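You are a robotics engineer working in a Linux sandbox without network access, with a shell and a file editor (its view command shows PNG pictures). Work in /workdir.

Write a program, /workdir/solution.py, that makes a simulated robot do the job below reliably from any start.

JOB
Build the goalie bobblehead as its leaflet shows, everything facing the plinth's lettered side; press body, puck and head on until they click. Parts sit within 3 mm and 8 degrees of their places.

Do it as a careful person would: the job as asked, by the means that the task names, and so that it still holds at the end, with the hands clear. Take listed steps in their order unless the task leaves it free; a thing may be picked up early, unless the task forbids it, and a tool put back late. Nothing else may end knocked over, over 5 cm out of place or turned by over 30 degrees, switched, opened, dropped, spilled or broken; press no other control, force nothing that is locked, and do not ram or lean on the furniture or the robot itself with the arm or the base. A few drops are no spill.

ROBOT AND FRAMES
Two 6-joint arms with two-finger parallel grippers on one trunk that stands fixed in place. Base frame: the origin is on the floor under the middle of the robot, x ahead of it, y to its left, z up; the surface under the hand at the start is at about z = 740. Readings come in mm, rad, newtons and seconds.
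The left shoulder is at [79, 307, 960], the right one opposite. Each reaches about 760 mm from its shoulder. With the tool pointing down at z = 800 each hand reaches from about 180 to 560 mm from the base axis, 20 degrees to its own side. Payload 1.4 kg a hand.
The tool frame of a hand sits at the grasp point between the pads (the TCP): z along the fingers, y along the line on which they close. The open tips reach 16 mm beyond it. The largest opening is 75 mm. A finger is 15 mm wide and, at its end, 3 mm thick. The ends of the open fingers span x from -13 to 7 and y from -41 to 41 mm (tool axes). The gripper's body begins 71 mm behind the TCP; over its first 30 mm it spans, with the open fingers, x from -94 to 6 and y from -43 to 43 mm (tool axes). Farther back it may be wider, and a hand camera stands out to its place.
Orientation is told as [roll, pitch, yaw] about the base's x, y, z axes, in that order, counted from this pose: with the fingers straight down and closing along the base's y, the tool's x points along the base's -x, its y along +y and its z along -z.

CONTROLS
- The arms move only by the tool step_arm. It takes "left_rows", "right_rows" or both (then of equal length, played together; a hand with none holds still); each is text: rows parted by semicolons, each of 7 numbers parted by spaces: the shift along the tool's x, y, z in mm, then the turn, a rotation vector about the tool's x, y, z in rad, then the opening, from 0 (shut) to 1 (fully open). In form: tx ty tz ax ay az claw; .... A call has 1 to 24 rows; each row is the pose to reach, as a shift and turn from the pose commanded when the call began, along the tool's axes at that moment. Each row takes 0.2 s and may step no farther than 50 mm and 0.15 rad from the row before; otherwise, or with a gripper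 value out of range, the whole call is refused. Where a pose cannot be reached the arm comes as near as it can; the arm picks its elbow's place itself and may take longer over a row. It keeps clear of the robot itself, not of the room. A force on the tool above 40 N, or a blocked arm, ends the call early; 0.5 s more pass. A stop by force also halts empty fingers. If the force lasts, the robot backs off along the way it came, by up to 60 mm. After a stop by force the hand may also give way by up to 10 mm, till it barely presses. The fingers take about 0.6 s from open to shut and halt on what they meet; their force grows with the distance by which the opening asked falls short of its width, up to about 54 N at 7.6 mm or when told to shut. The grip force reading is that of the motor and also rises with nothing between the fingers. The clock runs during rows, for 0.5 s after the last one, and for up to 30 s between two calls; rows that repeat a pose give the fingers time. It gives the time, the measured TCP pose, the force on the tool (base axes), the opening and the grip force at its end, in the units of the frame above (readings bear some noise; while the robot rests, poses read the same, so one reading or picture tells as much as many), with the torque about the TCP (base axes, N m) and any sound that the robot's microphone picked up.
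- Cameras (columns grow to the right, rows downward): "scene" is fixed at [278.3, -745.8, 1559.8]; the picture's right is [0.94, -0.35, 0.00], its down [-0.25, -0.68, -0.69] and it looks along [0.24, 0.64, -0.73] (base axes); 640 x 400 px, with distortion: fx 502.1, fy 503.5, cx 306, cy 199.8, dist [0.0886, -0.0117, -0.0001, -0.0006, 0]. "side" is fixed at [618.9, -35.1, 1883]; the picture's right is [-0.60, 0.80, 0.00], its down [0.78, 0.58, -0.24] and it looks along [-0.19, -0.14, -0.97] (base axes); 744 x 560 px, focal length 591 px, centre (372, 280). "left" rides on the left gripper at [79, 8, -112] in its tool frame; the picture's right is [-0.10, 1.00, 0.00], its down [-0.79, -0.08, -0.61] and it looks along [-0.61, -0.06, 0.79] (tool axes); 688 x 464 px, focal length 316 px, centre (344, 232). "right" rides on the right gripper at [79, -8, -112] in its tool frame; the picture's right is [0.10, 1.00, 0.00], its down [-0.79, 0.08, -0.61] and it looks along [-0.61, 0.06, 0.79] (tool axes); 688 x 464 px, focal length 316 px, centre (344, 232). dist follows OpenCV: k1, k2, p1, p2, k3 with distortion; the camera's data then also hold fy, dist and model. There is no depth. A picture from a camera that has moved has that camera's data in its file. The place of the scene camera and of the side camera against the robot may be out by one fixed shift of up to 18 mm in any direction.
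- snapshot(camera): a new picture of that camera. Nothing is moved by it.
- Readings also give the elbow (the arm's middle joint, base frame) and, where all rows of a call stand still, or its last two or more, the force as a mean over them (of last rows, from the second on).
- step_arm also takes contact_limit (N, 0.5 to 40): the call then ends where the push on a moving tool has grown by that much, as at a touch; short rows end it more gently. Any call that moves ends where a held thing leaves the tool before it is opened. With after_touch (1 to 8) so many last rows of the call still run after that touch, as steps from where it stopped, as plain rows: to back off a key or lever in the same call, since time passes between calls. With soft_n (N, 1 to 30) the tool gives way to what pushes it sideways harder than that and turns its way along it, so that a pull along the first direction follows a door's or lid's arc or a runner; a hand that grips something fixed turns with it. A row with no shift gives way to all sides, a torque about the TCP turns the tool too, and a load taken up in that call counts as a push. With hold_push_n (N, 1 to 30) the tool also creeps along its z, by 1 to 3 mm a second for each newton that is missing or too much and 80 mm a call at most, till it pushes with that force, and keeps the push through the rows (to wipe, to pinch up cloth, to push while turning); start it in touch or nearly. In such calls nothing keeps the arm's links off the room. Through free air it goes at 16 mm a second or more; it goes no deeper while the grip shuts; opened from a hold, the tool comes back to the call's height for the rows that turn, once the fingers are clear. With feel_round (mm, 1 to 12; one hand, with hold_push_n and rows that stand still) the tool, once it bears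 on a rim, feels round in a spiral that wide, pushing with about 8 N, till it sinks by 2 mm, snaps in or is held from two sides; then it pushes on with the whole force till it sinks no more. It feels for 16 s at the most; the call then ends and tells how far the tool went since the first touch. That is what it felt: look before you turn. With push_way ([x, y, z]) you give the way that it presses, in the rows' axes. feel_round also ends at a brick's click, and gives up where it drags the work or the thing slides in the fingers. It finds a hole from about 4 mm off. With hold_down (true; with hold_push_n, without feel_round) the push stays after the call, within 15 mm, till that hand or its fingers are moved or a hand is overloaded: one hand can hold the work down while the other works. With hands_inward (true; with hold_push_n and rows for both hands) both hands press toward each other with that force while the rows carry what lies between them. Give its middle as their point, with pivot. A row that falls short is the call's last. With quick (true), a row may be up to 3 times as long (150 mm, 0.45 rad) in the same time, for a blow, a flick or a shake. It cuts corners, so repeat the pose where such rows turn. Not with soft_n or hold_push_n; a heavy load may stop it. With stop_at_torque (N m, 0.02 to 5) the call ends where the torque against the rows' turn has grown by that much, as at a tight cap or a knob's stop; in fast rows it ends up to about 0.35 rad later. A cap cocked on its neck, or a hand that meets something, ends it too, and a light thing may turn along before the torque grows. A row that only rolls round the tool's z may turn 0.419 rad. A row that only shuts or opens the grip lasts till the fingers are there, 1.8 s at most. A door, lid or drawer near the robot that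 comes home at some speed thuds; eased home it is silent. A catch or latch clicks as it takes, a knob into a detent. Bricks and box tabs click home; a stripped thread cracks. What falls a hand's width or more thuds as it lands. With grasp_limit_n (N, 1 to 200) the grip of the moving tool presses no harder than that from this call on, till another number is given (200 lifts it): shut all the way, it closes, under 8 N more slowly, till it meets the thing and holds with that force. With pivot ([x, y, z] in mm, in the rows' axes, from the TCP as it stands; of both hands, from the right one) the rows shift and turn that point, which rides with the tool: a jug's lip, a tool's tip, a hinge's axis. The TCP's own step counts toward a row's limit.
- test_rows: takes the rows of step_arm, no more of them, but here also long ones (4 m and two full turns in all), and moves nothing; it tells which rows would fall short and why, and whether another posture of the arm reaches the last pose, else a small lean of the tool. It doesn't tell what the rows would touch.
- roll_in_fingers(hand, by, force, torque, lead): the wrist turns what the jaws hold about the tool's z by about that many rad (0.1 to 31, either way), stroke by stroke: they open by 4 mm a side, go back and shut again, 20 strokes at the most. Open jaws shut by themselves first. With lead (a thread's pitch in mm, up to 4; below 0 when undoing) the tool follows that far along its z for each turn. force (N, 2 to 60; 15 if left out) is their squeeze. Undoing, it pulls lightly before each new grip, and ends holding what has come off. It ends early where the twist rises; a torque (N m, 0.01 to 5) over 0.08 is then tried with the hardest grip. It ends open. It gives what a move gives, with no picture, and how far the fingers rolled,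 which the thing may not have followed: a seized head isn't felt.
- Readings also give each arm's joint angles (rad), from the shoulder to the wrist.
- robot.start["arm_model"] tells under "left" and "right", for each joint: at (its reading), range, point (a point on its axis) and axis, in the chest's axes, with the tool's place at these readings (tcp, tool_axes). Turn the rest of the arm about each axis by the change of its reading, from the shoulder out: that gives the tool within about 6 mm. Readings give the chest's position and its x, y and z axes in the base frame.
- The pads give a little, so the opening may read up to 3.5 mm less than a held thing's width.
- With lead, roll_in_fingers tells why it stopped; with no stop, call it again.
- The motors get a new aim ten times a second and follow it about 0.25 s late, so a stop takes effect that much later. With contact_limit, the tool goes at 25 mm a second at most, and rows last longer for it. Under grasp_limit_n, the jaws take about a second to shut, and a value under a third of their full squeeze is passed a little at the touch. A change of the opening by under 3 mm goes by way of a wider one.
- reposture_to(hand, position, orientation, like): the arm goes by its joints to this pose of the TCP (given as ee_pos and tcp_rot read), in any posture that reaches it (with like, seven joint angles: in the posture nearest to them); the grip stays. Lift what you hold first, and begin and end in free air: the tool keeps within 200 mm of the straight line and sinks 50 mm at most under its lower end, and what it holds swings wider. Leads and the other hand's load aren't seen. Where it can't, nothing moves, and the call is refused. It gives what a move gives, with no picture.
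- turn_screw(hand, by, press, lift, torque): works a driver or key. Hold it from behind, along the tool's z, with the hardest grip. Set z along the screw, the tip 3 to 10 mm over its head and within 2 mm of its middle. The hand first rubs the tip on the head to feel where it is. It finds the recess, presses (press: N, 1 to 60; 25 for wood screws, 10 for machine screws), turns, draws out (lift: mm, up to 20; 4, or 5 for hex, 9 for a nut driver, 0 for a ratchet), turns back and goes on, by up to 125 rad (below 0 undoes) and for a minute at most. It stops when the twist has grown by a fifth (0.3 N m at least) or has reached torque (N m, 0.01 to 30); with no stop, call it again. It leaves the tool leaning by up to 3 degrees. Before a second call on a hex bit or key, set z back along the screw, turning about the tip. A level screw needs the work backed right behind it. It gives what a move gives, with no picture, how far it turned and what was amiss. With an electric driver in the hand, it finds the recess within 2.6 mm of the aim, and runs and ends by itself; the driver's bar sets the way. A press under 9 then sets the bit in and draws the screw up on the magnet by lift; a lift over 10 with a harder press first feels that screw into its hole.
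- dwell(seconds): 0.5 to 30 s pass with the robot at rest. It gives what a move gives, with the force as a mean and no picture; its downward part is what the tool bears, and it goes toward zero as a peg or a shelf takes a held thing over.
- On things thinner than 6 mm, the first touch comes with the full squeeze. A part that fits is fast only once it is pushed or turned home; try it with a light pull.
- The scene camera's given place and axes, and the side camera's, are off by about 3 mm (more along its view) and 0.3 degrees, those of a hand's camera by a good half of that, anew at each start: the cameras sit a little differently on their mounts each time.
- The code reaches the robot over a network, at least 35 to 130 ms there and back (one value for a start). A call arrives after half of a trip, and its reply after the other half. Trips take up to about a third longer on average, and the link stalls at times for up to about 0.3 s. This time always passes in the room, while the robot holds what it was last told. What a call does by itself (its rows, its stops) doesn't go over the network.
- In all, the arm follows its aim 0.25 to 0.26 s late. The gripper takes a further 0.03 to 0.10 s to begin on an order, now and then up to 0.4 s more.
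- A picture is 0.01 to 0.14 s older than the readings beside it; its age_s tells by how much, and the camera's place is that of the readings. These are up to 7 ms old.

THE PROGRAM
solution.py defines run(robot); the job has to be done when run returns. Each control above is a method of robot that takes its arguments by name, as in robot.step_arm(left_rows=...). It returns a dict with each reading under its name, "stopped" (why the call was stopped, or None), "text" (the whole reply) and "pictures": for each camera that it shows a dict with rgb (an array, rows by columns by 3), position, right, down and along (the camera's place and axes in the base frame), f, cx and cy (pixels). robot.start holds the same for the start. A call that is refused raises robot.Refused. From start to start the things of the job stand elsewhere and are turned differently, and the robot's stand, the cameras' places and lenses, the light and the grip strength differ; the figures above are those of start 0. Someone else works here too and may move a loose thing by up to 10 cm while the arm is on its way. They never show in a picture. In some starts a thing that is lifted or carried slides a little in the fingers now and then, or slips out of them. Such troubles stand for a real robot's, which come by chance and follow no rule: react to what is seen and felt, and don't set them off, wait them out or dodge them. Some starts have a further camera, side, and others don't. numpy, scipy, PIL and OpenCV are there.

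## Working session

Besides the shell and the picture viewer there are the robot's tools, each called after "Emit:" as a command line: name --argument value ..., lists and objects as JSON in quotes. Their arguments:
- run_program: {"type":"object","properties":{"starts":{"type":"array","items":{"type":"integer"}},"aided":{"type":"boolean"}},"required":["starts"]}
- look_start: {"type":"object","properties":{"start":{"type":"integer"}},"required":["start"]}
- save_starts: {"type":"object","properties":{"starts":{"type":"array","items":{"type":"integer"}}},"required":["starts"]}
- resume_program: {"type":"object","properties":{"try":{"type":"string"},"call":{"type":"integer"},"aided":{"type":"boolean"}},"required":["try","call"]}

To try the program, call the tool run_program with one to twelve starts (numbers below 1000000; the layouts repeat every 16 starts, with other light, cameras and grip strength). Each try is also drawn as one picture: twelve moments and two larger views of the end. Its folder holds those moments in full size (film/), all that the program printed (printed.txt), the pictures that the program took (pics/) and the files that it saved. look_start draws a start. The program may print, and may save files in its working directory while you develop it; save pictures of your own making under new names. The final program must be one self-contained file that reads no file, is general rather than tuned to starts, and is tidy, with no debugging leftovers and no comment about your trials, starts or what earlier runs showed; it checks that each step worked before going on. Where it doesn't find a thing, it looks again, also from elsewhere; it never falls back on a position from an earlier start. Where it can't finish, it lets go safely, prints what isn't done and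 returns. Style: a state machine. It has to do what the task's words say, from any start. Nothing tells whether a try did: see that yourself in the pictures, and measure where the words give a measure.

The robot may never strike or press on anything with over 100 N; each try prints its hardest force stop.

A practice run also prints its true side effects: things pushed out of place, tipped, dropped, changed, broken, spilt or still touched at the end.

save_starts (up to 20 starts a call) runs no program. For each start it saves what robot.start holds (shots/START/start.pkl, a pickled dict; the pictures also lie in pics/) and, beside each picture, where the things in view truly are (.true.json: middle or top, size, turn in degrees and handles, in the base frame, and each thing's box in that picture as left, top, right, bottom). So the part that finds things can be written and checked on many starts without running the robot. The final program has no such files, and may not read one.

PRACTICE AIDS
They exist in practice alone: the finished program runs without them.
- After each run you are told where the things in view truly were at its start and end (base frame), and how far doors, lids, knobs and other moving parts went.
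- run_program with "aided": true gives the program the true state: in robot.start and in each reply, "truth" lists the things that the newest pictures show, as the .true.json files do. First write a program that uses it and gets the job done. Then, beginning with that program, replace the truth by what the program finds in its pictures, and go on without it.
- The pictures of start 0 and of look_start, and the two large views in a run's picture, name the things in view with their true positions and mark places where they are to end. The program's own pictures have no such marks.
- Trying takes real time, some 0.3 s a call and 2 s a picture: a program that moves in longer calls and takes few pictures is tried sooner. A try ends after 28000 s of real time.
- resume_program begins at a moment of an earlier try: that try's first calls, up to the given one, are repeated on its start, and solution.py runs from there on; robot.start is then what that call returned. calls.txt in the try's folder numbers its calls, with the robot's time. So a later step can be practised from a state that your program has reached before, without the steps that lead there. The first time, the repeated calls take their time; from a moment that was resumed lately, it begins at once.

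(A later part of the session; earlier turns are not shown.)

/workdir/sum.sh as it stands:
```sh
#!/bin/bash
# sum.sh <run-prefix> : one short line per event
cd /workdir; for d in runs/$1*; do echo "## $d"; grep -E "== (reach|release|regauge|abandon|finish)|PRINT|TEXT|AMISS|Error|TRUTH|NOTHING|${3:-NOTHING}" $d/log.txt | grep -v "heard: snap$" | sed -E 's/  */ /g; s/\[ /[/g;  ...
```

Emit:
run_program --starts '[47,18,19,32]'

```text
start 47: the program ran to its end; ended at 1029 s after 470 calls; force stops 0; side effects: none; picture: runs/020_start47/film.png
truly, at the start (base frame, mm): backdrop board middle [751.0, -23.0, 791.0], turned -45.0 degrees; goalie stick middle [678.0, 51.0, 787.0], turned -45.0 degrees; goalie body middle [363.0, 151.0, 786.0], turned 24.0 degrees; tiny puck middle [442.0, 127.0, 745.0], turned -152.0 degrees; polar bear head middle [519.0, 35.0, 772.0], turned -93.0 degrees; neck spring middle [361.0, 156.0, 855.0], turned to -0.0 degrees (shut 0.0, open 10.0); bobblehead plinth middle [499.0, 216.0, 752.0], turned -45.0 degrees; yellow button cap middle [255.0, 424.0, 749.0], turned -45.0 degrees; battery cover middle [325.0, 467.0, 758.0], turned -45.0 degrees; blue battery middle [207.0, 472.0, 765.0], turned -45.0 degrees; blue battery middle [253.0, 518.0, 765.0], turned -45.0 degrees; thumb nut middle [163.0, 516.0, 747.0], turned -45.0 degrees; goalie bobblehead leaflet middle [701.0, 333.0, 873.0], turned -64.0 degrees; thumb nut middle [209.0, 562.0, 747.0], turned -45.0 degrees; small cherry jar middle [380.0, -429.0, 773.0], turned -135.0 degrees
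truly, at the end (base frame, mm): backdrop board middle [755.0, -18.0, 791.0], turned -45.0 degrees; goalie stick middle [678.0, 51.0, 787.0], turned -45.0 degrees; goalie body middle [309.0, 195.0, 786.0], turned -45.0 degrees; tiny puck middle [442.0, 127.0, 745.0], turned -152.0 degrees; polar bear head middle [519.0, 35.0, 772.0], turned -93.0 degrees; mini ginger ale can middle [309.0, -500.0, 784.0], turned -135.0 degrees; blue battery middle [207.0, 472.0, 765.0], turned -45.0 degrees; blue battery middle [253.0, 518.0, 765.0], turned -45.0 degrees; battery cover middle [325.0, 467.0, 758.0], turned -45.0 degrees; yellow button cap middle [255.0, 424.0, 749.0], turned -45.0 degrees; small cherry jar middle [380.0, -429.0, 773.0], turned -135.0 degrees; neck spring middle [313.0, 199.0, 855.0], turned to 0.1 degrees (shut 0.0, open 10.0); thumb nut middle [163.0, 516.0, 747.0], turned -45.0 degrees; small juice box middle [373.0, -564.0, 782.0], turned -135.0 degrees; thumb nut middle [209.0, 562.0, 747.0], turned -45.0 degrees; small sage tin middle [443.0, -493.0, 768.0], turned -135.0 degrees
truly, parts that move: neck spring turns from 0 (shut) to 10 (open) degrees: -0 at the start, -0 to 0.1 on the way, 0.1 at the end

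start 18: the program ran to its end; ended at 560 s after 291 calls; force stops 0; side effects: none; picture: runs/020_start18/film.png
truly, at the start (base frame, mm): backdrop board middle [605.0, 37.0, 791.0], turned -14.0 degrees; goalie stick middle [505.0, 62.0, 787.0], turned -14.0 degrees; goalie body middle [559.0, 223.0, 786.0], turned 125.0 degrees; tiny puck middle [411.0, 109.0, 745.0], turned -36.0 degrees; polar bear head middle [322.0, 147.0, 772.0], turned 175.0 degrees; bobblehead plinth middle [428.0, 216.0, 752.0], turned -45.0 degrees; neck spring middle [555.0, 220.0, 855.0], turned to -0.0 degrees (shut 0.0, open 10.0); battery cover middle [255.0, 467.0, 758.0], turned -45.0 degrees; yellow button cap middle [184.0, 424.0, 749.0], turned -45.0 degrees; goalie bobblehead leaflet middle [596.0, 447.0, 873.0], turned -59.0 degrees; slotted rest middle [559.0, 49.0, 748.0], turned -14.0 degrees; thumb nut middle [138.0, 562.0, 747.0], turned -45.0 degrees; small cherry jar middle [309.0, -429.0, 773.0], turned -135.0 degrees
truly, at the end (base frame, mm): backdrop board middle [445.0, 231.0, 791.0], turned -45.0 degrees; goalie stick middle [392.0, 194.0, 789.0], turned -45.0 degrees; goalie body middle [418.0, 204.0, 798.0], turned -45.0 degrees; tiny puck middle [425.0, 164.0, 763.0], turned 11.0 degrees; polar bear head middle [421.0, 207.0, 883.0], turned 45.0 degrees; mini ginger ale can middle [238.0, -500.0, 784.0], turned -135.0 degrees; battery cover middle [255.0, 467.0, 758.0], turned -45.0 degrees; small cherry jar middle [309.0, -429.0, 773.0], turned -135.0 degrees; yellow button cap middle [184.0, 424.0, 749.0], turned -45.0 degrees; blue battery middle [182.0, 518.0, 765.0], turned -45.0 degrees; blue battery middle [136.0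, 472.0, 765.0], turned -45.0 degrees; small juice box middle [302.0, -564.0, 782.0], turned -135.0 degrees; small sage tin middle [373.0, -493.0, 768.0], turned -135.0 degrees; neck spring middle [422.0, 208.0, 866.0], turned to 1.1 degrees (shut 0.0, open 10.0); thumb nut middle [138.0, 562.0, 747.0], turned -45.0 degrees; chilling stone box middle [394.0, -585.0, 758.0], turned -135.0 degrees
truly, parts that move: neck spring turns from 0 (shut) to 10 (open) degrees: -0 at the start, -3.6 to 1.1 on the way, 1.1 at the end

start 19: the program ran to its end; ended at 464 s after 232 calls; force stops 0; side effects: none; picture: runs/020_start19/film.png
truly, at the start (base frame, mm): backdrop board middle [272.0, -579.0, 791.0], turned -154.0 degrees; goalie stick middle [365.0, -533.0, 787.0], turned -154.0 degrees; goalie body middle [603.0, -147.0, 786.0], turned -169.0 degrees; tiny puck middle [395.0, -366.0, 745.0], turned 27.0 degrees; polar bear head middle [480.0, -133.0, 772.0], turned 117.0 degrees; slotted rest middle [315.0, -557.0, 748.0], turned -154.0 degrees; bobblehead plinth middle [499.0, -286.0, 752.0], turned -135.0 degrees; goalie bobblehead leaflet middle [626.0, -387.0, 873.0], turned -136.0 degrees; neck spring middle [604.0, -152.0, 855.0], turned to -0.0 degrees (shut 0.0, open 10.0)
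truly, at the end (base frame, mm): backdrop board middle [521.0, -311.0, 791.0], turned -135.0 degrees; goalie stick middle [483.0, -256.0, 789.0], turned -135.0 degrees; goalie body middle [494.0, -282.0, 798.0], turned -136.0 degrees; tiny puck middle [454.0, -289.0, 763.0], turned 43.0 degrees; polar bear head middle [496.0, -285.0, 883.0], turned -46.0 degrees; slotted rest middle [315.0, -557.0, 748.0], turned -154.0 degrees; neck spring middle [498.0, -287.0, 866.0], turned to 1.3 degrees (shut 0.0, open 10.0); bobblehead plinth middle [497.0, -286.0, 752.0], turned -135.0 degrees; goalie bobblehead leaflet middle [626.0, -387.0, 873.0], turned -136.0 degrees
truly, parts that move: neck spring turns from 0 (shut) to 10 (open) degrees: -0 at the start, -2.3 to 1.3 on the way, 1.3 at the end

start 32: the program ran to its end; ended at 608 s after 317 calls; force stops 0; side effects: none; picture: runs/020_start32/film.png
truly, at the start (base frame, mm): backdrop board middle [575.0, -441.0, 791.0], turned -92.0 degrees; goalie stick middle [578.0, -338.0, 787.0], turned -92.0 degrees; goalie body middle [479.0, 89.0, 786.0], turned 161.0 degrees; tiny puck middle [669.0, 80.0, 745.0], turned 38.0 degrees; polar bear head middle [464.0, -165.0, 772.0], turned 158.0 degrees; thumb nut middle [580.0, 350.0, 747.0], turned -90.0 degrees; neck spring middle [477.0, 84.0, 855.0], turned to -0.0 degrees (shut 0.0, open 10.0); blue battery middle [580.0, 288.0, 765.0], turned -90.0 degrees; bobblehead plinth middle [605.0, -100.0, 752.0], turned -90.0 degrees; slotted rest middle [576.0, -393.0, 748.0], turned -92.0 degrees; yellow button cap middle [580.0, 220.0, 749.0], turned -90.0 degrees; goal light base middle [620.0, 537.0, 769.0], turned -90.0 degrees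; thumb nut middle [645.0, 350.0, 747.0], turned -90.0 degrees; blue battery middle [645.0, 288.0, 765.0], turned -90.0 degrees
truly, at the end (base frame, mm): backdrop board middle [638.0, -101.0, 791.0], turned -90.0 degrees; goalie stick middle [573.0, -89.0, 789.0], turned -90.0 degrees; goalie body middle [599.0, -100.0, 798.0], turned -90.0 degrees; tiny puck middle [575.0, -133.0, 763.0], turned 66.0 degrees; polar bear head middle [603.0, -100.0, 883.0], turned 0.0 degrees; slotted rest middle [576.0, -395.0, 748.0], turned -92.0 degrees
truly, parts that move: neck spring turns from 0 (shut) to 10 (open) degrees: -0 at the start, -10 to 1.4 on the way, 0.7 at the end
```

```bash
cd /workdir && ./sum.sh 020 130 | cut -c1-2600
```

```text
## runs/020_start18
[23] right head to world (440,-80 up1.0) z46 p0.40 c24|[46] right backdrop z50 p0.85 c15|[74] grasp: the right hand is held up|[74] == regauge t=170/125 w=71.0|[108] left body to world (320,40 up1.0) z69 p0.70 c26|[133] right body z69 p0.70 c13|[169] right stick z80 p0.70 c18|[213] right puck z20 p0.70 c24|[242] left head z46 p0.40 c12|[290] == finish t=551/207  backdrop 0.7mm 2.1d body 0.3mm 0.6d stick 1.0mm 0.2d puck 0.2mm 0.7d head 0.6mm 0.6d|
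## runs/020_start19
[21] right backdrop z52 p0.40 c12|[57] right body to world (400,-240 up1.0) z81 p0.55 c28|[79] right body z70 p0.55 c12|[110] right stick z81 p0.40 c17|[146] right puck z20 p0.70 c23|[180] right head z46 p0.25 c12|[228] AMISS puck -0.00 [0. 0. -0.3 0.3 0.4 0.]|[230] == finish t=456/196  backdrop 0.6mm 0.5d body 0.4mm 1.0d stick 0.6mm 0.9d puck 0.1mm 1.6d head 0.5mm 1.2d|
## runs/020_start32
[21] right backdrop z51 p0.70 c13|[71] left body to world (520,0 up1.0) z70 p0.55 c25|[100] right body z70 p0.55 c12|[132] right stick z80 p0.55 c17|[176] left puck to world (560,0 up1.0) z19 p0.85 c42|[204] right puck z20 p0.70 c22|[242] right head to world (480,-160 up1.0) z46 p0.40 c25|[270] right head z45 p0.55 c13|[313] AMISS puck 0.40 [-2.3 -0.8 9.6 2.3 -13.3 -0.]|[315] == finish t=600/195  backdrop 0.6mm 1.0d body 0.9mm 0.3d stick 1.2mm 0.8d puck 0.1mm 0.9d head 0.6mm 1.0d|
## runs/020_start47
[26] right body to world (320,200 up1.0) z70 p0.55 c25|[52] right backdrop z88 p1.42 c48|[68] grasp: the backdrop is not in the fingers as it should be|[72] choose: no grip brings the backdrop to its place|[90] choose: no grip brings the backdrop to its place|[108] choose: no grip brings the backdrop to its place|[126] choose: no grip brings the backdrop to its place|[144] choose: no grip brings the backdrop to its place|[162] choose: no grip brings the backdrop to its place|[180] choose: no grip brings the backdrop to its place|[198] choose: no grip brings the backdrop to its place|[216] choose: no grip brings the backdrop to its place|[234] choose: no grip brings the backdrop to its place|[252] choose: no grip brings the backdrop to its place|[270] choose: no grip brings the backdrop to its place|[288] choose: no grip brings the backdrop to its place|[306] choose: no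 grip brings the backdrop to its place|[324] choose: no grip brings the backdrop to its place|[342] choose: no grip brings the backdrop to its place|[360] choose: no grip brings the backdrop to its place|[378] choose: no grip brings the backdrop to its place|[396] choose: no grip brings the backdrop to its place|[414] choose: no grip brings the backdrop to its place|[432] choose: no grip brings the backdrop to its place|[450] choose: no grip brings the backdrop to its place|[468] choose: no grip brings the backdrop to its place|[468] == finish t=1020/237  backdrop not done body not done stick not done puck not done head not done|
```

```bash
cd /workdir && ls && wc -l src/*.py && cat log.sh sum.sh build.sh
```

```text
__pycache__
build.sh
dev
log.sh
pics
runs
shots
solution.py
src
start0
sum.sh
   219 src/a_geo.py
    75 src/b_models.py
   253 src/c_vision.py
    94 src/e_kin.py
   163 src/f_belief.py
   101 src/g_arm.py
   151 src/h_room.py
   174 src/i_plan.py
   184 src/j_sight.py
   153 src/k_skills.py
   432 src/l_job.py
  1999 total
#!/bin/bash
# log.sh [run-glob] : the log of the newest (or given) run
cd /workdir; d=$(ls -d runs/${1:-*}* | tail -1); echo $d; grep -v '^ *[~^]*$' $d/log.txt | sed 's/  */ /g; s/\[ /[/g; s/ \]/]/g' | cut -c1-${2:-230}
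#!/bin/bash
# sum.sh <run-prefix> : one short line per event
cd /workdir; for d in runs/$1*; do echo "## $d"; grep -E "== (reach|release|regauge|abandon|finish)|PRINT|TEXT|AMISS|Error|TRUTH|NOTHING|${3:-NOTHING}" $d/log.txt | grep -v "heard: snap$" | sed -E 's/  */ /g; s/\[ /[/g; s/ \]/]/g; s/== (reach|release) t=[0-9/]* //; s/ from its place//; s/ mm and /mm /; s/ degrees/d/; s/; the commanded.*//; s/ to (plinth|body) / /' | grep -v "misses \[\]" | cut -c1-${2:-130} | tr '\n' '|' | sed -E 's/PRINT //g; s/\|\[[0-9]*\] (backdrop|body|stick|puck|head): / \1 /g'; echo; done
#!/bin/bash
cd /workdir; cat src/*.py > solution.py; for f in "$@"; do cat dev/$f.py >> solution.py; done; python3 -m py_compile solution.py && wc -l solution.py
```

```bash
cd /workdir && cat src/a_geo.py src/b_models.py src/e_kin.py src/f_belief.py
```

```text
"""Builds the goalie bobblehead: backdrop, body, stick, puck and head, in the leaflet's order.

The hand cameras fit solid models of the parts to their pictures. A Kalman filter joins these
fits with the arms' readings, so it knows the parts, the grips and the arms' own errors together.
A state machine plans a grip for each part, steers it over its seat by sight and presses it home.
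Lengths are in mm, angles in rad. A part's x runs to its viewer's right, y to its back, z up.
"""
import contextlib
import copy
import functools
import itertools
from collections import Counter, namedtuple

import cv2
import numpy as np
from scipy import ndimage
from scipy.spatial import Delaunay
from scipy.spatial.distance import cdist
from scipy.spatial.transform import Rotation

TABLE = 740.0
UP = np.array([0.0, 0.0, 1.0])


class Trouble(Exception):
    """A step did not work."""


# ---------------------------------------------------------------- poses

def unit(v):
    return v / np.maximum(np.linalg.norm(v, axis=-1, keepdims=True), 1e-12)


def shift(x=0.0, y=0.0, z=0.0):
    x, y, z = np.broadcast_arrays(x, y, z)
    T = np.tile(np.eye(4), x.shape + (1, 1))
    T[..., :3, 3] = np.stack([x, y, z], -1)
    return T


def turn(axis, angle):
    i, j = {'x': (1, 2), 'y': (2, 0), 'z': (0, 1)}[axis]
    T = np.tile(np.eye(4), np.shape(angle) + (1, 1))
    T[..., i, i] = T[..., j, j] = np.cos(angle)
    T[..., j, i] = np.sin(angle)
    T[..., i, j] = -np.sin(angle)
    return T


def pose(position, rotation):
    T = shift(*position)
    T[:3, :3] = Rotation.from_matrix(rotation).as_matrix()
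    return T


def inv(T):
    return np.linalg.inv(T)


def apply(T, points):
    return np.asarray(points, float) @ np.swapaxes(T[..., :3, :3], -1, -2) + (
        T[:3, 3] if T.ndim == 2 else T[..., None, :3, 3])


def twist(v):
    return pose(v[:3], Rotation.from_rotvec(v[3:]).as_matrix())


def untwist(T):
    return np.r_[T[:3, 3], Rotation.from_matrix(T[:3, :3]).as_rotvec()]


def adjoint(T):
    """Turns a small motion told in the frame T into the same motion told in T's parent frame."""
    R = T[:3, :3]
    return np.block([[R, np.cross(T[:3, 3], R.T).T], [np.zeros((3, 3)), R]])


def heading(T):
    return np.arctan2(T[..., 1, 0], T[..., 0, 0])


def wrap(angle):
    return (angle + np.pi) % (2 * np.pi) - np.pi


def stand(x, y, yaw):
    return shift(x, y, TABLE) @ turn('z', yaw)


def standing(T):
    return T[2, 2] > 0.99 and abs(T[2, 3] - TABLE) < 3


ROUND = np.arange(24) * np.pi / 12
FINGERS_DOWN = turn('y', np.pi)

# ---------------------------------------------------------------- solids

PURPLE, GREEN, WHITE, BLACK, GREY, ORANGE, WOOD, GLOSS, HOLE, STEEL = range(10)
Solid = namedtuple('Solid', 'round paint centre half axes')


def ball(paint, centre, radii):
    return [Solid(3, paint, centre, np.ones(3) * radii, np.eye(3))]


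def box(paint, centre, half, lean=0.0):
    return [Solid(0, paint, centre, half, turn('y', lean)[:3, :3])]


def rod(paint, a, b, radius):
    a, b = np.array(a, float), np.array(b, float)
    z = unit(b - a)
    x = unit(np.cross([0.31, 0.73, 0.11], z))
    half = (radius, radius, np.linalg.norm(b - a) / 2)
    return [Solid(2, paint, (a + b) / 2, half, np.c_[x, np.cross(z, x), z])]


class Shape:
    """A union of boxes, cylinders and ellipsoids, which are round along 0, 2 or 3 of their axes."""

    def __init__(self, solids):
        self.round, self.paint, self.centre, self.half, self.axes = map(np.array, zip(*solids))
        self.scale = self.axes * self.half[:, None, :]
        self.unscale = inv(self.scale)
        self.radius = np.where(self.round == 3, self.half.max(1), np.linalg.norm(self.half, axis=1))
        extent = np.abs(self.scale).sum(2)
        self.low, self.high = (self.centre - extent).min(0), (self.centre + extent).max(0)
        self.middle = (self.low + self.high) / 2
        self.corners = np.array(list(itertools.product(*zip(self.low, self.high))))

    def cast(self, eye, rays):
        """Each ray's nearest hit: how far along the ray (inf for none), which solid, which face."""
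        depth = np.full(len(rays), np.inf)
        solid, face = np.full(len(rays), -1), np.zeros(len(rays), int)
        to = self.centre - eye
        near = (to @ unit(rays).T) ** 2 > ((to ** 2).sum(1) - self.radius ** 2)[:, None]
        for i in np.flatnonzero(near.any(1)):
            k, m = np.flatnonzero(near[i]), self.round[i]
            o, d = self.unscale[i] @ -to[i], rays[k] @ self.unscale[i].T
            enter, leave = np.full(len(k), -np.inf), np.full(len(k), np.inf)
            side = np.zeros(len(k), int)
            with np.errstate(divide='ignore', invalid='ignore'):
                if m:
                    a, b = (d[:, :m] ** 2).sum(1), d[:, :m] @ o[:m]
                    root = np.sqrt(b * b - a * (o[:m] @ o[:m] - 1))
                    enter, leave = (-b - root) / a, (-b + root) / a
                for j in range(m, 3):
                    t = (-1 - o[j]) / d[:, j], (1 - o[j]) / d[:, j]
                    side[np.minimum(*t) > enter] = j + 1
                    enter, leave = np.maximum(enter, np.minimum(*t)), np.minimum(leave, np.maximum(*t))
                hit = (enter <= leave) & (enter > 0) & (enter < depth[k])
            depth[k[hit]], solid[k[hit]], face[k[hit]] = enter[hit], i, side[hit]
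        return depth, solid, face

    def rims(self, eye, step):
        """Points about `step` apart on each solid's rim as the eye sees it: places, tangents, solids."""
        pieces, axis = [], np.eye(3)

        def line(i, middle, half):
            n = int(2 * np.linalg.norm(half * self.half[i]) / step)
            t = (2 * np.arange(n)[:, None] + 1 - n) / max(n, 1)
            pieces.append((middle + t * half, np.tile(half, (n, 1)), np.full(n, i)))

        def ring(i, middle, x, y):
            n = max(6, int(np.pi * np.linalg.norm(np.array([x, y]) * self.half[i], axis=1).sum() / step))
            t = np.arange(n)[:, None] * 2 * np.pi / n
            pieces.append((middle + x * np.cos(t) + y * np.sin(t), y * np.cos(t) - x * np.sin(t), np.full(n, i)))

        for i, m in enumerate(self.round):
            o = self.unscale[i] @ (eye - self.centre[i])
            if m == 0:
                o[2] *= self.paint[i] != HOLE    # a slot's far rim is chamfered and shows no clear edge
                for j, a, b in itertools.product(range(3), (-1, 1), (-1, 1)):
                    if a * o[j - 1] > 1 or b * o[j - 2] > 1:
                        line(i, a * axis[j - 1] + b * axis[j - 2], axis[j])
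                continue
            o[m:] = 0
            square = max(o @ o, 1.0)
            x = np.sqrt(1 - 1 / square) * unit(np.cross(o, UP if m == 2 else [0.3, 0.5, 0.8]))
            if m == 3:
                ring(i, o / square, x, np.cross(unit(o), x))
                continue
            for side in (-1, 1):
                ring(i, side * UP, axis[0], axis[1])
                line(i, o / square + side * x, UP)
        place, tangent, solid = map(np.concatenate, zip(*pieces))
        scale = self.scale[solid]
        return (self.centre[solid] + np.einsum('nij,nj->ni', scale, place),
                unit(np.einsum('nij,nj->ni', scale, tangent)), solid)

    def lying(self, down):
        """The pose, about a spot on the table, in which the shape lies with this direction of it downward."""
        T = pose((0, 0, 0), Rotation.align_vectors([-UP, (1, 0, 0)], [unit(np.array(down, float)), (1, 0.01, 0)], [1e3, 1])[0].as_matrix())
        span = np.abs(T[2, :3] @ self.scale)
        flat = np.arange(3) >= self.round[:, None]
        depth = np.linalg.norm(span * ~flat, axis=1) + (span * flat).sum(1) - self.centre @ T[2, :3]
        return shift(*-apply(T, self.middle)[:2], depth.max()) @ T

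    def distance(self, points, radii=0.0):
        """Signed gap between spheres and the surface; far off, their gap to the bounding box."""
        gap = np.linalg.norm(np.maximum(np.maximum(self.low - points, points - self.high), 0), axis=-1)
        near = gap - radii < 35
        p, least = points[near], np.inf
        for m, centre, half, axes in zip(self.round, self.centre, self.half, self.axes) if len(p) else ():
            v = (p - centre) @ axes + 1e-9
            if m == 3:
                k = np.linalg.norm(v / half, axis=1)
                d = np.maximum(k * (k - 1) / np.linalg.norm(v / half ** 2, axis=1), (np.abs(v) - half).max(1))
            else:
                v = np.c_[np.hypot(v[:, 0], v[:, 1]), np.abs(v[:, 2])] - half[1:] if m else np.abs(v) - half
                d = np.linalg.norm(np.maximum(v, 0), axis=1) + np.minimum(v.max(1), 0)
            least = np.minimum(least, d)
        gap[near] = least
        return gap - radii




# ---------------------------------------------------------------- the kit

def slot(x, y, z, half_length, half_width):
    return box(HOLE, (x, y, z), (half_length, half_width, 0.02))


def body_solids():
    solids = (box(GREY, (0, 0, 4.6), (20, 12, 4.6)) + ball(BLACK, (0, 0, 49.8), (19, 12.5, 10.6))
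              + ball(PURPLE, (0, 0, 69.1), (19.5, 13.5, 24.7)) + ball(WHITE, (0, -14, 65.8), (4.4, 0.3, 3.6))
              + box(WHITE, (-21.2, -17.9, 57.6), (6.9, 2.4, 9.7)) + ball(ORANGE, (22, -16, 59.8), (9, 6.3, 10.1))
              + ball(BLACK, (0, 0, 90.1), (8.8, 8.8, 3.1)) + rod(STEEL, (0, 0, 92), (0, 0, 126), 4)
              + rod(WHITE, (0, 0, 126.4), (0, 0, 135.6), 4.4))
    for s in (-1, 1):
        elbow = (22.9 * s, -2.2, 65.9)
        solids += (box(WHITE, (10.5 * s, -1, 28.1), (6.9, 7.8, 18.9)) + ball(GREEN, (16.1 * s, 0, 80.9), (8.3, 8.3, 9))
                   + rod(PURPLE, (18.6 * s, 0, 78.8), elbow, 6.4) + ball(PURPLE, elbow, 6.4)
                   + rod(PURPLE, elbow, (21.3 * s, -14.1, 58.4), 5.5)
                   + ball(WHITE, (5.8 * s, -14, 69.8), (1.8, 0.3, 2.3)) + ball(WHITE, (2.2 * s, -14, 73.2), (1.8, 0.3, 2.3)))
        for z in (19, 28, 37):
            solids += box(GREEN, (10.5 * s, -1, z), (8.1, 9, 0.8))
    return solids


def head_solids():
    solids = (rod(BLACK, (0, 0, 0), (0, 0, 6.1), 13.9) + ball(WHITE, (0, 0, 29.9), (21, 20.2, 25))
              + ball(WHITE, (0, -17.2, 17.9), (10.5, 10.9, 9)) + ball(BLACK, (0, -27.1, 20.5), (4.6, 2.8, 2.5))
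              + ball(PURPLE, (0, 1.2, 44.8), (23.6, 26.3, 18.1)) + ball(PURPLE, (0, 4.7, 39.5), (22.8, 22.5, 13.8))
              + rod(PURPLE, (0, 3.4, 22.9), (0, 3.4, 41.2), 19.7))
    for s in (-1, 1):
        solids += (ball(WHITE, (21.1 * s, -0.6, 57.2), (8.5, 3.7, 8.6)) + ball(WHITE, (6.9 * s, -4, 18.4), 14.4)
                   + ball(BLACK, (8.5 * s, -18.6, 30.3), 1.8) + ball(PURPLE, (22.4 * s, -3.7, 37), (1.4, 5.8, 5.3)))
    stripe = [(0, 0.2 - 28.1 * np.cos(a), 42.1 + 21.2 * np.sin(a)) for a in np.radians(np.linspace(22, 178, 9))]
    for a, b in zip(stripe, stripe[1:]):
        solids += rod(GREEN, a, b, 1.1)
    return solids


SHAFT_LEAN = 0.19
SHAPES = {name: Shape(solids) for name, solids in {
    'plinth': (box(GLOSS, (0, 0, 10.35), (47.95, 43, 7.65)) + slot(0, 34, 18, 37.45, 2.9) + slot(0, 0, 18, 21.2, 13.05)
               + slot(-6, -31, 18, 21.35, 3.1) + rod(STEEL, (33, -29, 18), (33, -29, 24), 1.35)),
    'rest': box(WOOD, (0, 0, 8), (100, 25, 8)) + slot(47.5, 0, 16, 37, 2.5) + slot(-50.5, 0, 16, 21, 2.5),
    'backdrop': (box(GREY, (0, 0, 45), (35.55, 2, 44.55)) + box(PURPLE, (0, -2, 37.7), (35.3, 0.02, 32.7))
                 + box(GREEN, (0, -2, 79.95), (35.5, 0.02, 9.55))),
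    'body': body_solids(),
    'stick': (box(BLACK, (0, 0, 6), (20, 2, 6)) + box(WOOD, (-17.8, 0, 26.5), (4.9, 1.95, 17.5), -SHAFT_LEAN)
              + box(WOOD, (-24.2, 0, 60), (3, 1.9, 20), -SHAFT_LEAN)),
    'puck': rod(BLACK, (0, 0, 0), (0, 0, 10), 8.9),
    'head': head_solids()}.items()}

# The thin light lines of the net that is printed on the backdrop, as pairs of ends.
NET = np.array([[(x, -2, 6), (x, -2, 66)] for x in 7.79 * np.arange(-3.5, 4)]
               + [[(-34, -2, z), (34, -2, z)] for z in 10.7 + 8 * np.arange(8)])

# A seat: what a part goes on, where it ends, how far it slides in, and whether it clicks.
Seat = namedtuple('Seat', 'base pose depth clicks')
IN_REST = {'backdrop': Seat('rest', shift(47.5, 0, 6), 10, False),
           'stick': Seat('rest', shift(-50.5, 0, 7), 9, False)}
SEATS = {'backdrop': Seat('plinth', shift(0, 34, 6), 12, False),    # in the leaflet's order
         'body': Seat('plinth', shift(0, 0, 11), 7, True),
         'stick': Seat('plinth', shift(-6, -31, 9), 9, False),
         'puck': Seat('plinth', shift(33, -29, 18), 6, True),
         'head': Seat('body', shift(0, 0, 100.5), 35.5, True)}

# The point by which a thing is looked for: its middle, or the backdrop's for the rest.
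MARKS = {**{name: shape.middle for name, shape in SHAPES.items()}, 'rest': np.array([47.5, 0, 30])}

# The directions of a part that may point down when it has fallen.
DOWN = {'backdrop': [(0, 1, 0), (0, -1, 0)],
        'stick': [(0, 1, 0), (0, -1, 0)],
        'puck': [(0, 1, 0)],
        'body': [(0, 1, 0), (0, -1, -0.25), (1, 0.3, -0.2), (-1, 0.3, -0.2), (1, -0.6, -0.3), (-1, -0.6, -0.3)],
        'head': [way for way in itertools.product((-1, 0, 1), repeat=3) if any(way)]}


# ---------------------------------------------------------------- the arms' build

def beads(a, b, first, last=None):
    """A row of overlapping spheres (x, y, z, radius) whose radius runs from first to last."""
    a, b = np.r_[a, first], np.r_[b, last or first]
    spheres, t = [b], 0.0
    while t < 1:
        spheres.append(a + t * (b - a))
        t += max(1.2 * spheres[-1][3], 3.0) / np.linalg.norm(b[:3] - a[:3])
    return np.array(spheres)


WIDEST = 75.0
FINGER = np.vstack([
    beads((5, 1.5, 14.5), (-7, 14, -58), 1.5, 13.5), beads((2, 1.5, 14.5), (-30, 14, -58), 1.5, 13.5),
    beads((-8, 2.5, 3), (-55, 14, -58), 2.5, 13.5), beads((-1, 1.5, 14.5), (-52, 7, -35), 1.5, 6),
    beads((-52, 7, -38), (-86, 10, -52), 7, 8), beads((-7, 14, -58), (-81, 14, -58), 13.5)])
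PALM = np.vstack(
    [beads((x, -30, -71), (x, 30, -71), 14) for x in (-7, -25, -44, -63, -81)]
    + [beads((-45, 0, -105), (-45, 0, -175), 33), beads((-15, 0, -125), (80, 0, -125), 9),
       beads((85, -8, -122), (85, 8, -122), 17)])
UPPER_ARM, FOREARM = beads((0, 0, 140), (0, 0, 264), 52), beads((0, 0, 40), (0, 0, 252), 54)
WRIST = beads((-60, 0, 30), (-60, 0, 74), 45)


def hand_spheres(opening):
    finger = FINGER + [0, opening / 2, 0, 0]
    return np.vstack([finger, finger * [1, -1, 1, 1], PALM])


class Linkage:
    """An arm's kinematics from its foot on. Joints: azimuth, shoulder, elbow, wrist pitch, wrist yaw, roll."""
    SHOULDER, UPPER, FORE, CRANK, WRIST, OFFSET, TOOL = 20.0, 264.0, 252.24, 0.24017, 74.0, 44.0, 166.3
    AXES = (2, 1, 1, 1, 0, 2)
    LOW = np.array([-2.0, -1.0, 0.42, -1.53, -1.35, -2.05])
    HIGH = np.array([2.0, 2.05, 2.85, 1.53, 1.35, 2.05])
    GIVE = np.array([0, 0.7, 0.8, 9.5, 20, 0]) * 1.2e-5    # under the hand's weight, per mm of its lever

    def frames(self, q):
        """The frames of the six joints and of the tool."""
        q = np.moveaxis(np.asarray(q, float), -1, 0)
        chain = [turn('z', q[0]),
                 shift(x=self.SHOULDER) @ turn('y', q[1]),
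                 shift(z=self.UPPER) @ turn('y', q[2] - self.CRANK),
                 shift(z=self.FORE) @ turn('y', q[3] + self.CRANK),
                 shift(z=self.WRIST) @ turn('x', q[4]),
                 turn('z', q[5]),
                 shift(self.OFFSET, 0, self.TOOL)]
        return list(itertools.accumulate(chain, np.matmul))

    def forward(self, q):
        return self.frames(q)[-1]

    def jacobian(self, q):
        """The tool's motion, in its own axes, for a turn of each joint."""
        frames = self.frames(q)
        back = inv(frames[-1])
        return np.array([adjoint(back @ T)[:, 3 + axis] for T, axis in zip(frames, self.AXES)]).T

    def inverse(self, T):
        wrist = (T @ [-self.OFFSET, 0, -self.TOOL, 1])[..., :3]
        azimuth = np.arctan2(wrist[..., 1], wrist[..., 0])
        R = turn('z', -azimuth) @ T
        pitch = np.arctan2(R[..., 0, 2], R[..., 2, 2]) % (2 * np.pi)
        out = np.hypot(wrist[..., 0], wrist[..., 1]) - self.SHOULDER - self.WRIST * np.sin(pitch)
        rise = wrist[..., 2] - self.WRIST * np.cos(pitch)
        cosine = (out ** 2 + rise ** 2 - self.UPPER ** 2 - self.FORE ** 2) / (2 * self.UPPER * self.FORE)
        bend = np.arccos(np.clip(cosine, -1, 1))
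        shoulder = np.arctan2(out, rise) - np.arctan2(self.FORE * np.sin(bend), self.UPPER + self.FORE * np.cos(bend))
        elbow = bend + self.CRANK
        return np.stack([azimuth, shoulder, elbow, pitch - shoulder - elbow,
                         -np.arcsin(np.clip(R[..., 1, 2], -1, 1)), np.arctan2(R[..., 1, 0], R[..., 1, 1])], -1)

    def margin(self, q):
        """How far postures keep from the joints' limits; it is negative for a pose that is out of reach."""
        return np.minimum(q - self.LOW, self.HIGH - q).min(-1)

    def sag(self, q):
        frames = self.frames(q)
        middle = (frames[-1] @ [-self.OFFSET, 0, -110, 1])[..., :3]
        levers = [np.cross(middle - T[..., :3, 3], T[..., :3, axis])[..., 2] for T, axis in zip(frames, self.AXES)]
        return self.GIVE * np.stack(levers, -1)

    def spheres(self, q, hand):
        """Centres (postures x spheres x 3) and radii of spheres that fill the arm and the hand."""
        frames = self.frames(q)
        parts = ((frames[1], UPPER_ARM), (frames[2], FOREARM), (frames[3], WRIST), (frames[6], hand))
        return (np.concatenate([apply(T, s[:, :3]) for T, s in parts], -2),
                np.concatenate([s[:, 3] for _, s in parts]))


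LINKAGE = Linkage()


# ---------------------------------------------------------------- what is believed to be where

SIDES = {'left': 1, 'right': -1}
FREE = 1e4


def doubt(across, up, tilt, yaw):
    return np.array([across, across, up, tilt, tilt, yaw])


class Belief:
    """A Kalman filter over a tree of frames: foot, arm, hand and camera of each side, and the things.

    A frame's six unknowns are a small motion in its own axes; an arm's are the errors of its joints.
    The hand's frame holds what those errors do not explain, which fades as the arm moves on.
    """
    JOINT_DOUBT = np.array([0.02, 0.015, 0.015, 0.03, 0.035, 0.035])
    HAND_DOUBT = doubt(1.0, 1.0, 0.005, 0.005)

    def __init__(self, arms):
        names = [side + end for side in SIDES for end in (' foot', ' arm', '', ' camera')] + list(SHAPES)
        self.block = {name: slice(6 * i, 6 * i + 6) for i, name in enumerate(names)}
        self.P, self.total = np.zeros((6 * len(names),) * 2), np.zeros(6 * len(names))
        self.joints, self.errors, self.parent, self.local, self.axes = {}, {}, {}, {}, {}
        for side, sign in SIDES.items():
            mount = shift(79.2, 7.8 * sign, -112.3) @ turn('z', np.pi / 2 + 0.0972 * sign) @ turn('x', -0.6592)
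            self.put(side + ' foot', 'world', arms[side].foot @ turn('y', -0.012), doubt(4, 1.5, 0.012, 0))
            self.put(side + ' arm', side + ' foot', np.eye(4), self.JOINT_DOUBT)
            self.put(side, side + ' arm', np.eye(4), self.HAND_DOUBT)
            self.put(side + ' camera', side, mount, doubt(1.3, 2.2, 0.004, 0.004))
            self.joints[side], self.errors[side] = arms[side].q, np.array([0, 0.005, 0.003, 0.02, 0, 0])
            self.bend(side)

    def bend(self, side):
        q = self.joints[side] + self.errors[side]
        self.local[side + ' arm'], self.axes[side + ' arm'] = LINKAGE.forward(q), LINKAGE.jacobian(q)

    def locate(self, name):
        """A frame's pose in the world, and how it moves in its own axes with each unknown."""
        if name == 'world':
            return np.eye(4), np.zeros((6, len(self.P)))
        T, above = self.locate(self.parent[name])
        motion = adjoint(inv(self.local[name])) @ above
        motion[:, self.block[name]] = self.axes.get(name, np.eye(6))
        return T @ self.local[name], motion

    def between(self, base, name):
        (A, a), (B, b) = self.locate(base), self.locate(name)
        return inv(A) @ B, b - adjoint(inv(B) @ A) @ a

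    def pose(self, name, base='world'):
        return self.between(base, name)[0]

    def spread(self, name, base):
        motion = self.between(base, name)[1]
        return motion @ self.P @ motion.T

    def scene(self, base, names):
        return [(SHAPES[name], self.pose(name, base)) for name in names]

    def things(self):
        return [name for name in SHAPES if name in self.parent]

    def root(self, name):
        return self.root(self.parent[name]) if self.parent[name] in SHAPES else name

    def family(self, name):
        """A thing and all that sits on it."""
        return [name] + [member for other in self.things() if self.parent[other] == name for member in self.family(other)]

    def posture(self, side, hand):
        """The joint readings at which a hand truly has these poses."""
        q = LINKAGE.inverse(inv(self.local[side + ' foot']) @ hand @ inv(self.local[side]))
        return q - self.errors[side] - LINKAGE.sag(q)

    def spheres(self, side, q, hand):
        centres, radii = LINKAGE.spheres(q + self.errors[side] + LINKAGE.sag(q), hand)
        return apply(self.local[side + ' foot'], centres), radii

    def loosen(self, name, sigma, frame=np.eye(4)):
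        """Adds doubt to a frame's pose, told about another frame whose pose in its axes is given."""
        spread = adjoint(frame) * sigma
        spread[5] *= name != 'puck'    # it is round
        self.P[self.block[name], self.block[name]] += spread @ spread.T

    def put(self, name, parent, T, sigma):
        self.parent[name], self.local[name] = parent, T
        self.P[self.block[name]] = self.P[:, self.block[name]] = 0
        self.loosen(name, sigma)

    def jolt(self, name, across, yaw):
        """Adds doubt to where a loose thing is; one that does not stand on the table may also be propped up."""
        T = self.pose(name)
        propped = not standing(T)
        self.loosen(name, doubt(across, 3 * propped, 0.6 * min(yaw, 0.3) * propped, yaw), inv(T) @ shift(*self.middle(name)))

    def with_loose(self, name, T, across, yaw):
        other = self.moved()
        other.put(name, 'world', T, 0)
        other.jolt(name, across, yaw)
        return other

    def forget(self, name):
        self.parent.pop(name, None)

    def middle(self, name):
        return apply(self.pose(name), MARKS[name])

    def attach(self, name, parent):
        change = np.eye(len(self.P))
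        self.local[name], change[self.block[name]] = self.between(parent, name)
        self.parent[name], self.P = parent, change @ self.P @ change.T

    def arm_moved(self, side, joints):
        keep = np.exp(-np.abs(joints - self.joints[side]).sum() / 1.5 - 0.01)
        self.joints[side], self.local[side] = joints, twist(keep * untwist(self.local[side]))
        self.P[self.block[side]] *= keep
        self.P[:, self.block[side]] *= keep
        self.loosen(side, self.HAND_DOUBT * np.sqrt(1 - keep ** 2))
        self.bend(side)

    def moved(self, x=0.0, P=None):
        """A copy, with the unknowns changed by x."""
        other, x = copy.copy(self), x + np.zeros(len(self.P))
        other.P, other.total = (self.P if P is None else P).copy(), self.total + x
        other.parent, other.joints, other.axes = dict(self.parent), dict(self.joints), {}
        other.errors = {side: q + x[self.block[side + ' arm']] for side, q in self.errors.items()}
        other.local = {name: T @ twist(x[self.block[name]]) for name, T in self.local.items()}
        for side in SIDES:
            other.bend(side)
        return other

    def weigh(self, A, weight, miss):
        """The most likely unknowns x and their covariance, given that A x should come to miss."""
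        P = np.linalg.solve(np.eye(len(self.P)) + self.P @ (A.T * weight) @ A, self.P)
        return P @ (A.T * weight) @ miss, (P + P.T) / 2

    def told(self, name, base, T, sigma, frame=np.eye(4)):
        """The belief after learning a frame's pose against another, to sigma along the axes of `frame`."""
        now, A = self.between(base, name)
        into = adjoint(inv(frame))
        return self.moved(*self.weigh(into @ A, 1 / np.square(sigma), into @ untwist(inv(now) @ T)))

    def fitted(self, view, camera, outlines, guess, sigmas):
        """The belief after laying outlines on a picture's edges, and the share of them that lies on one."""
        x, P, share = guess.total - self.total, self.P, 0.0
        for sigma in sigmas:
            trial, rows = self.moved(x), []
            for name, edges in outlines(trial).items():
                if len(edges.uv) > 8:
                    T, motion = trial.between(camera, name)
                    miss, merit = match(view, edges, sigma)
                    A = pixel_jacobian(view, T, edges.points, edges.normal) @ motion
                    rows.append((A, miss + A @ x, merit * 70 / max(len(miss), 40), merit))
            if not rows:
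                break
            A, miss, weight, merit = map(np.concatenate, zip(*rows))
            for _ in range(4):
                x, P = self.weigh(A, weight / (1 + ((miss - A @ x) / (0.5 * sigma)) ** 2), miss)
            share = np.mean((np.abs(miss - A @ x) < 0.8) & (merit > 0.1))
        return self.moved(x, P), share
```

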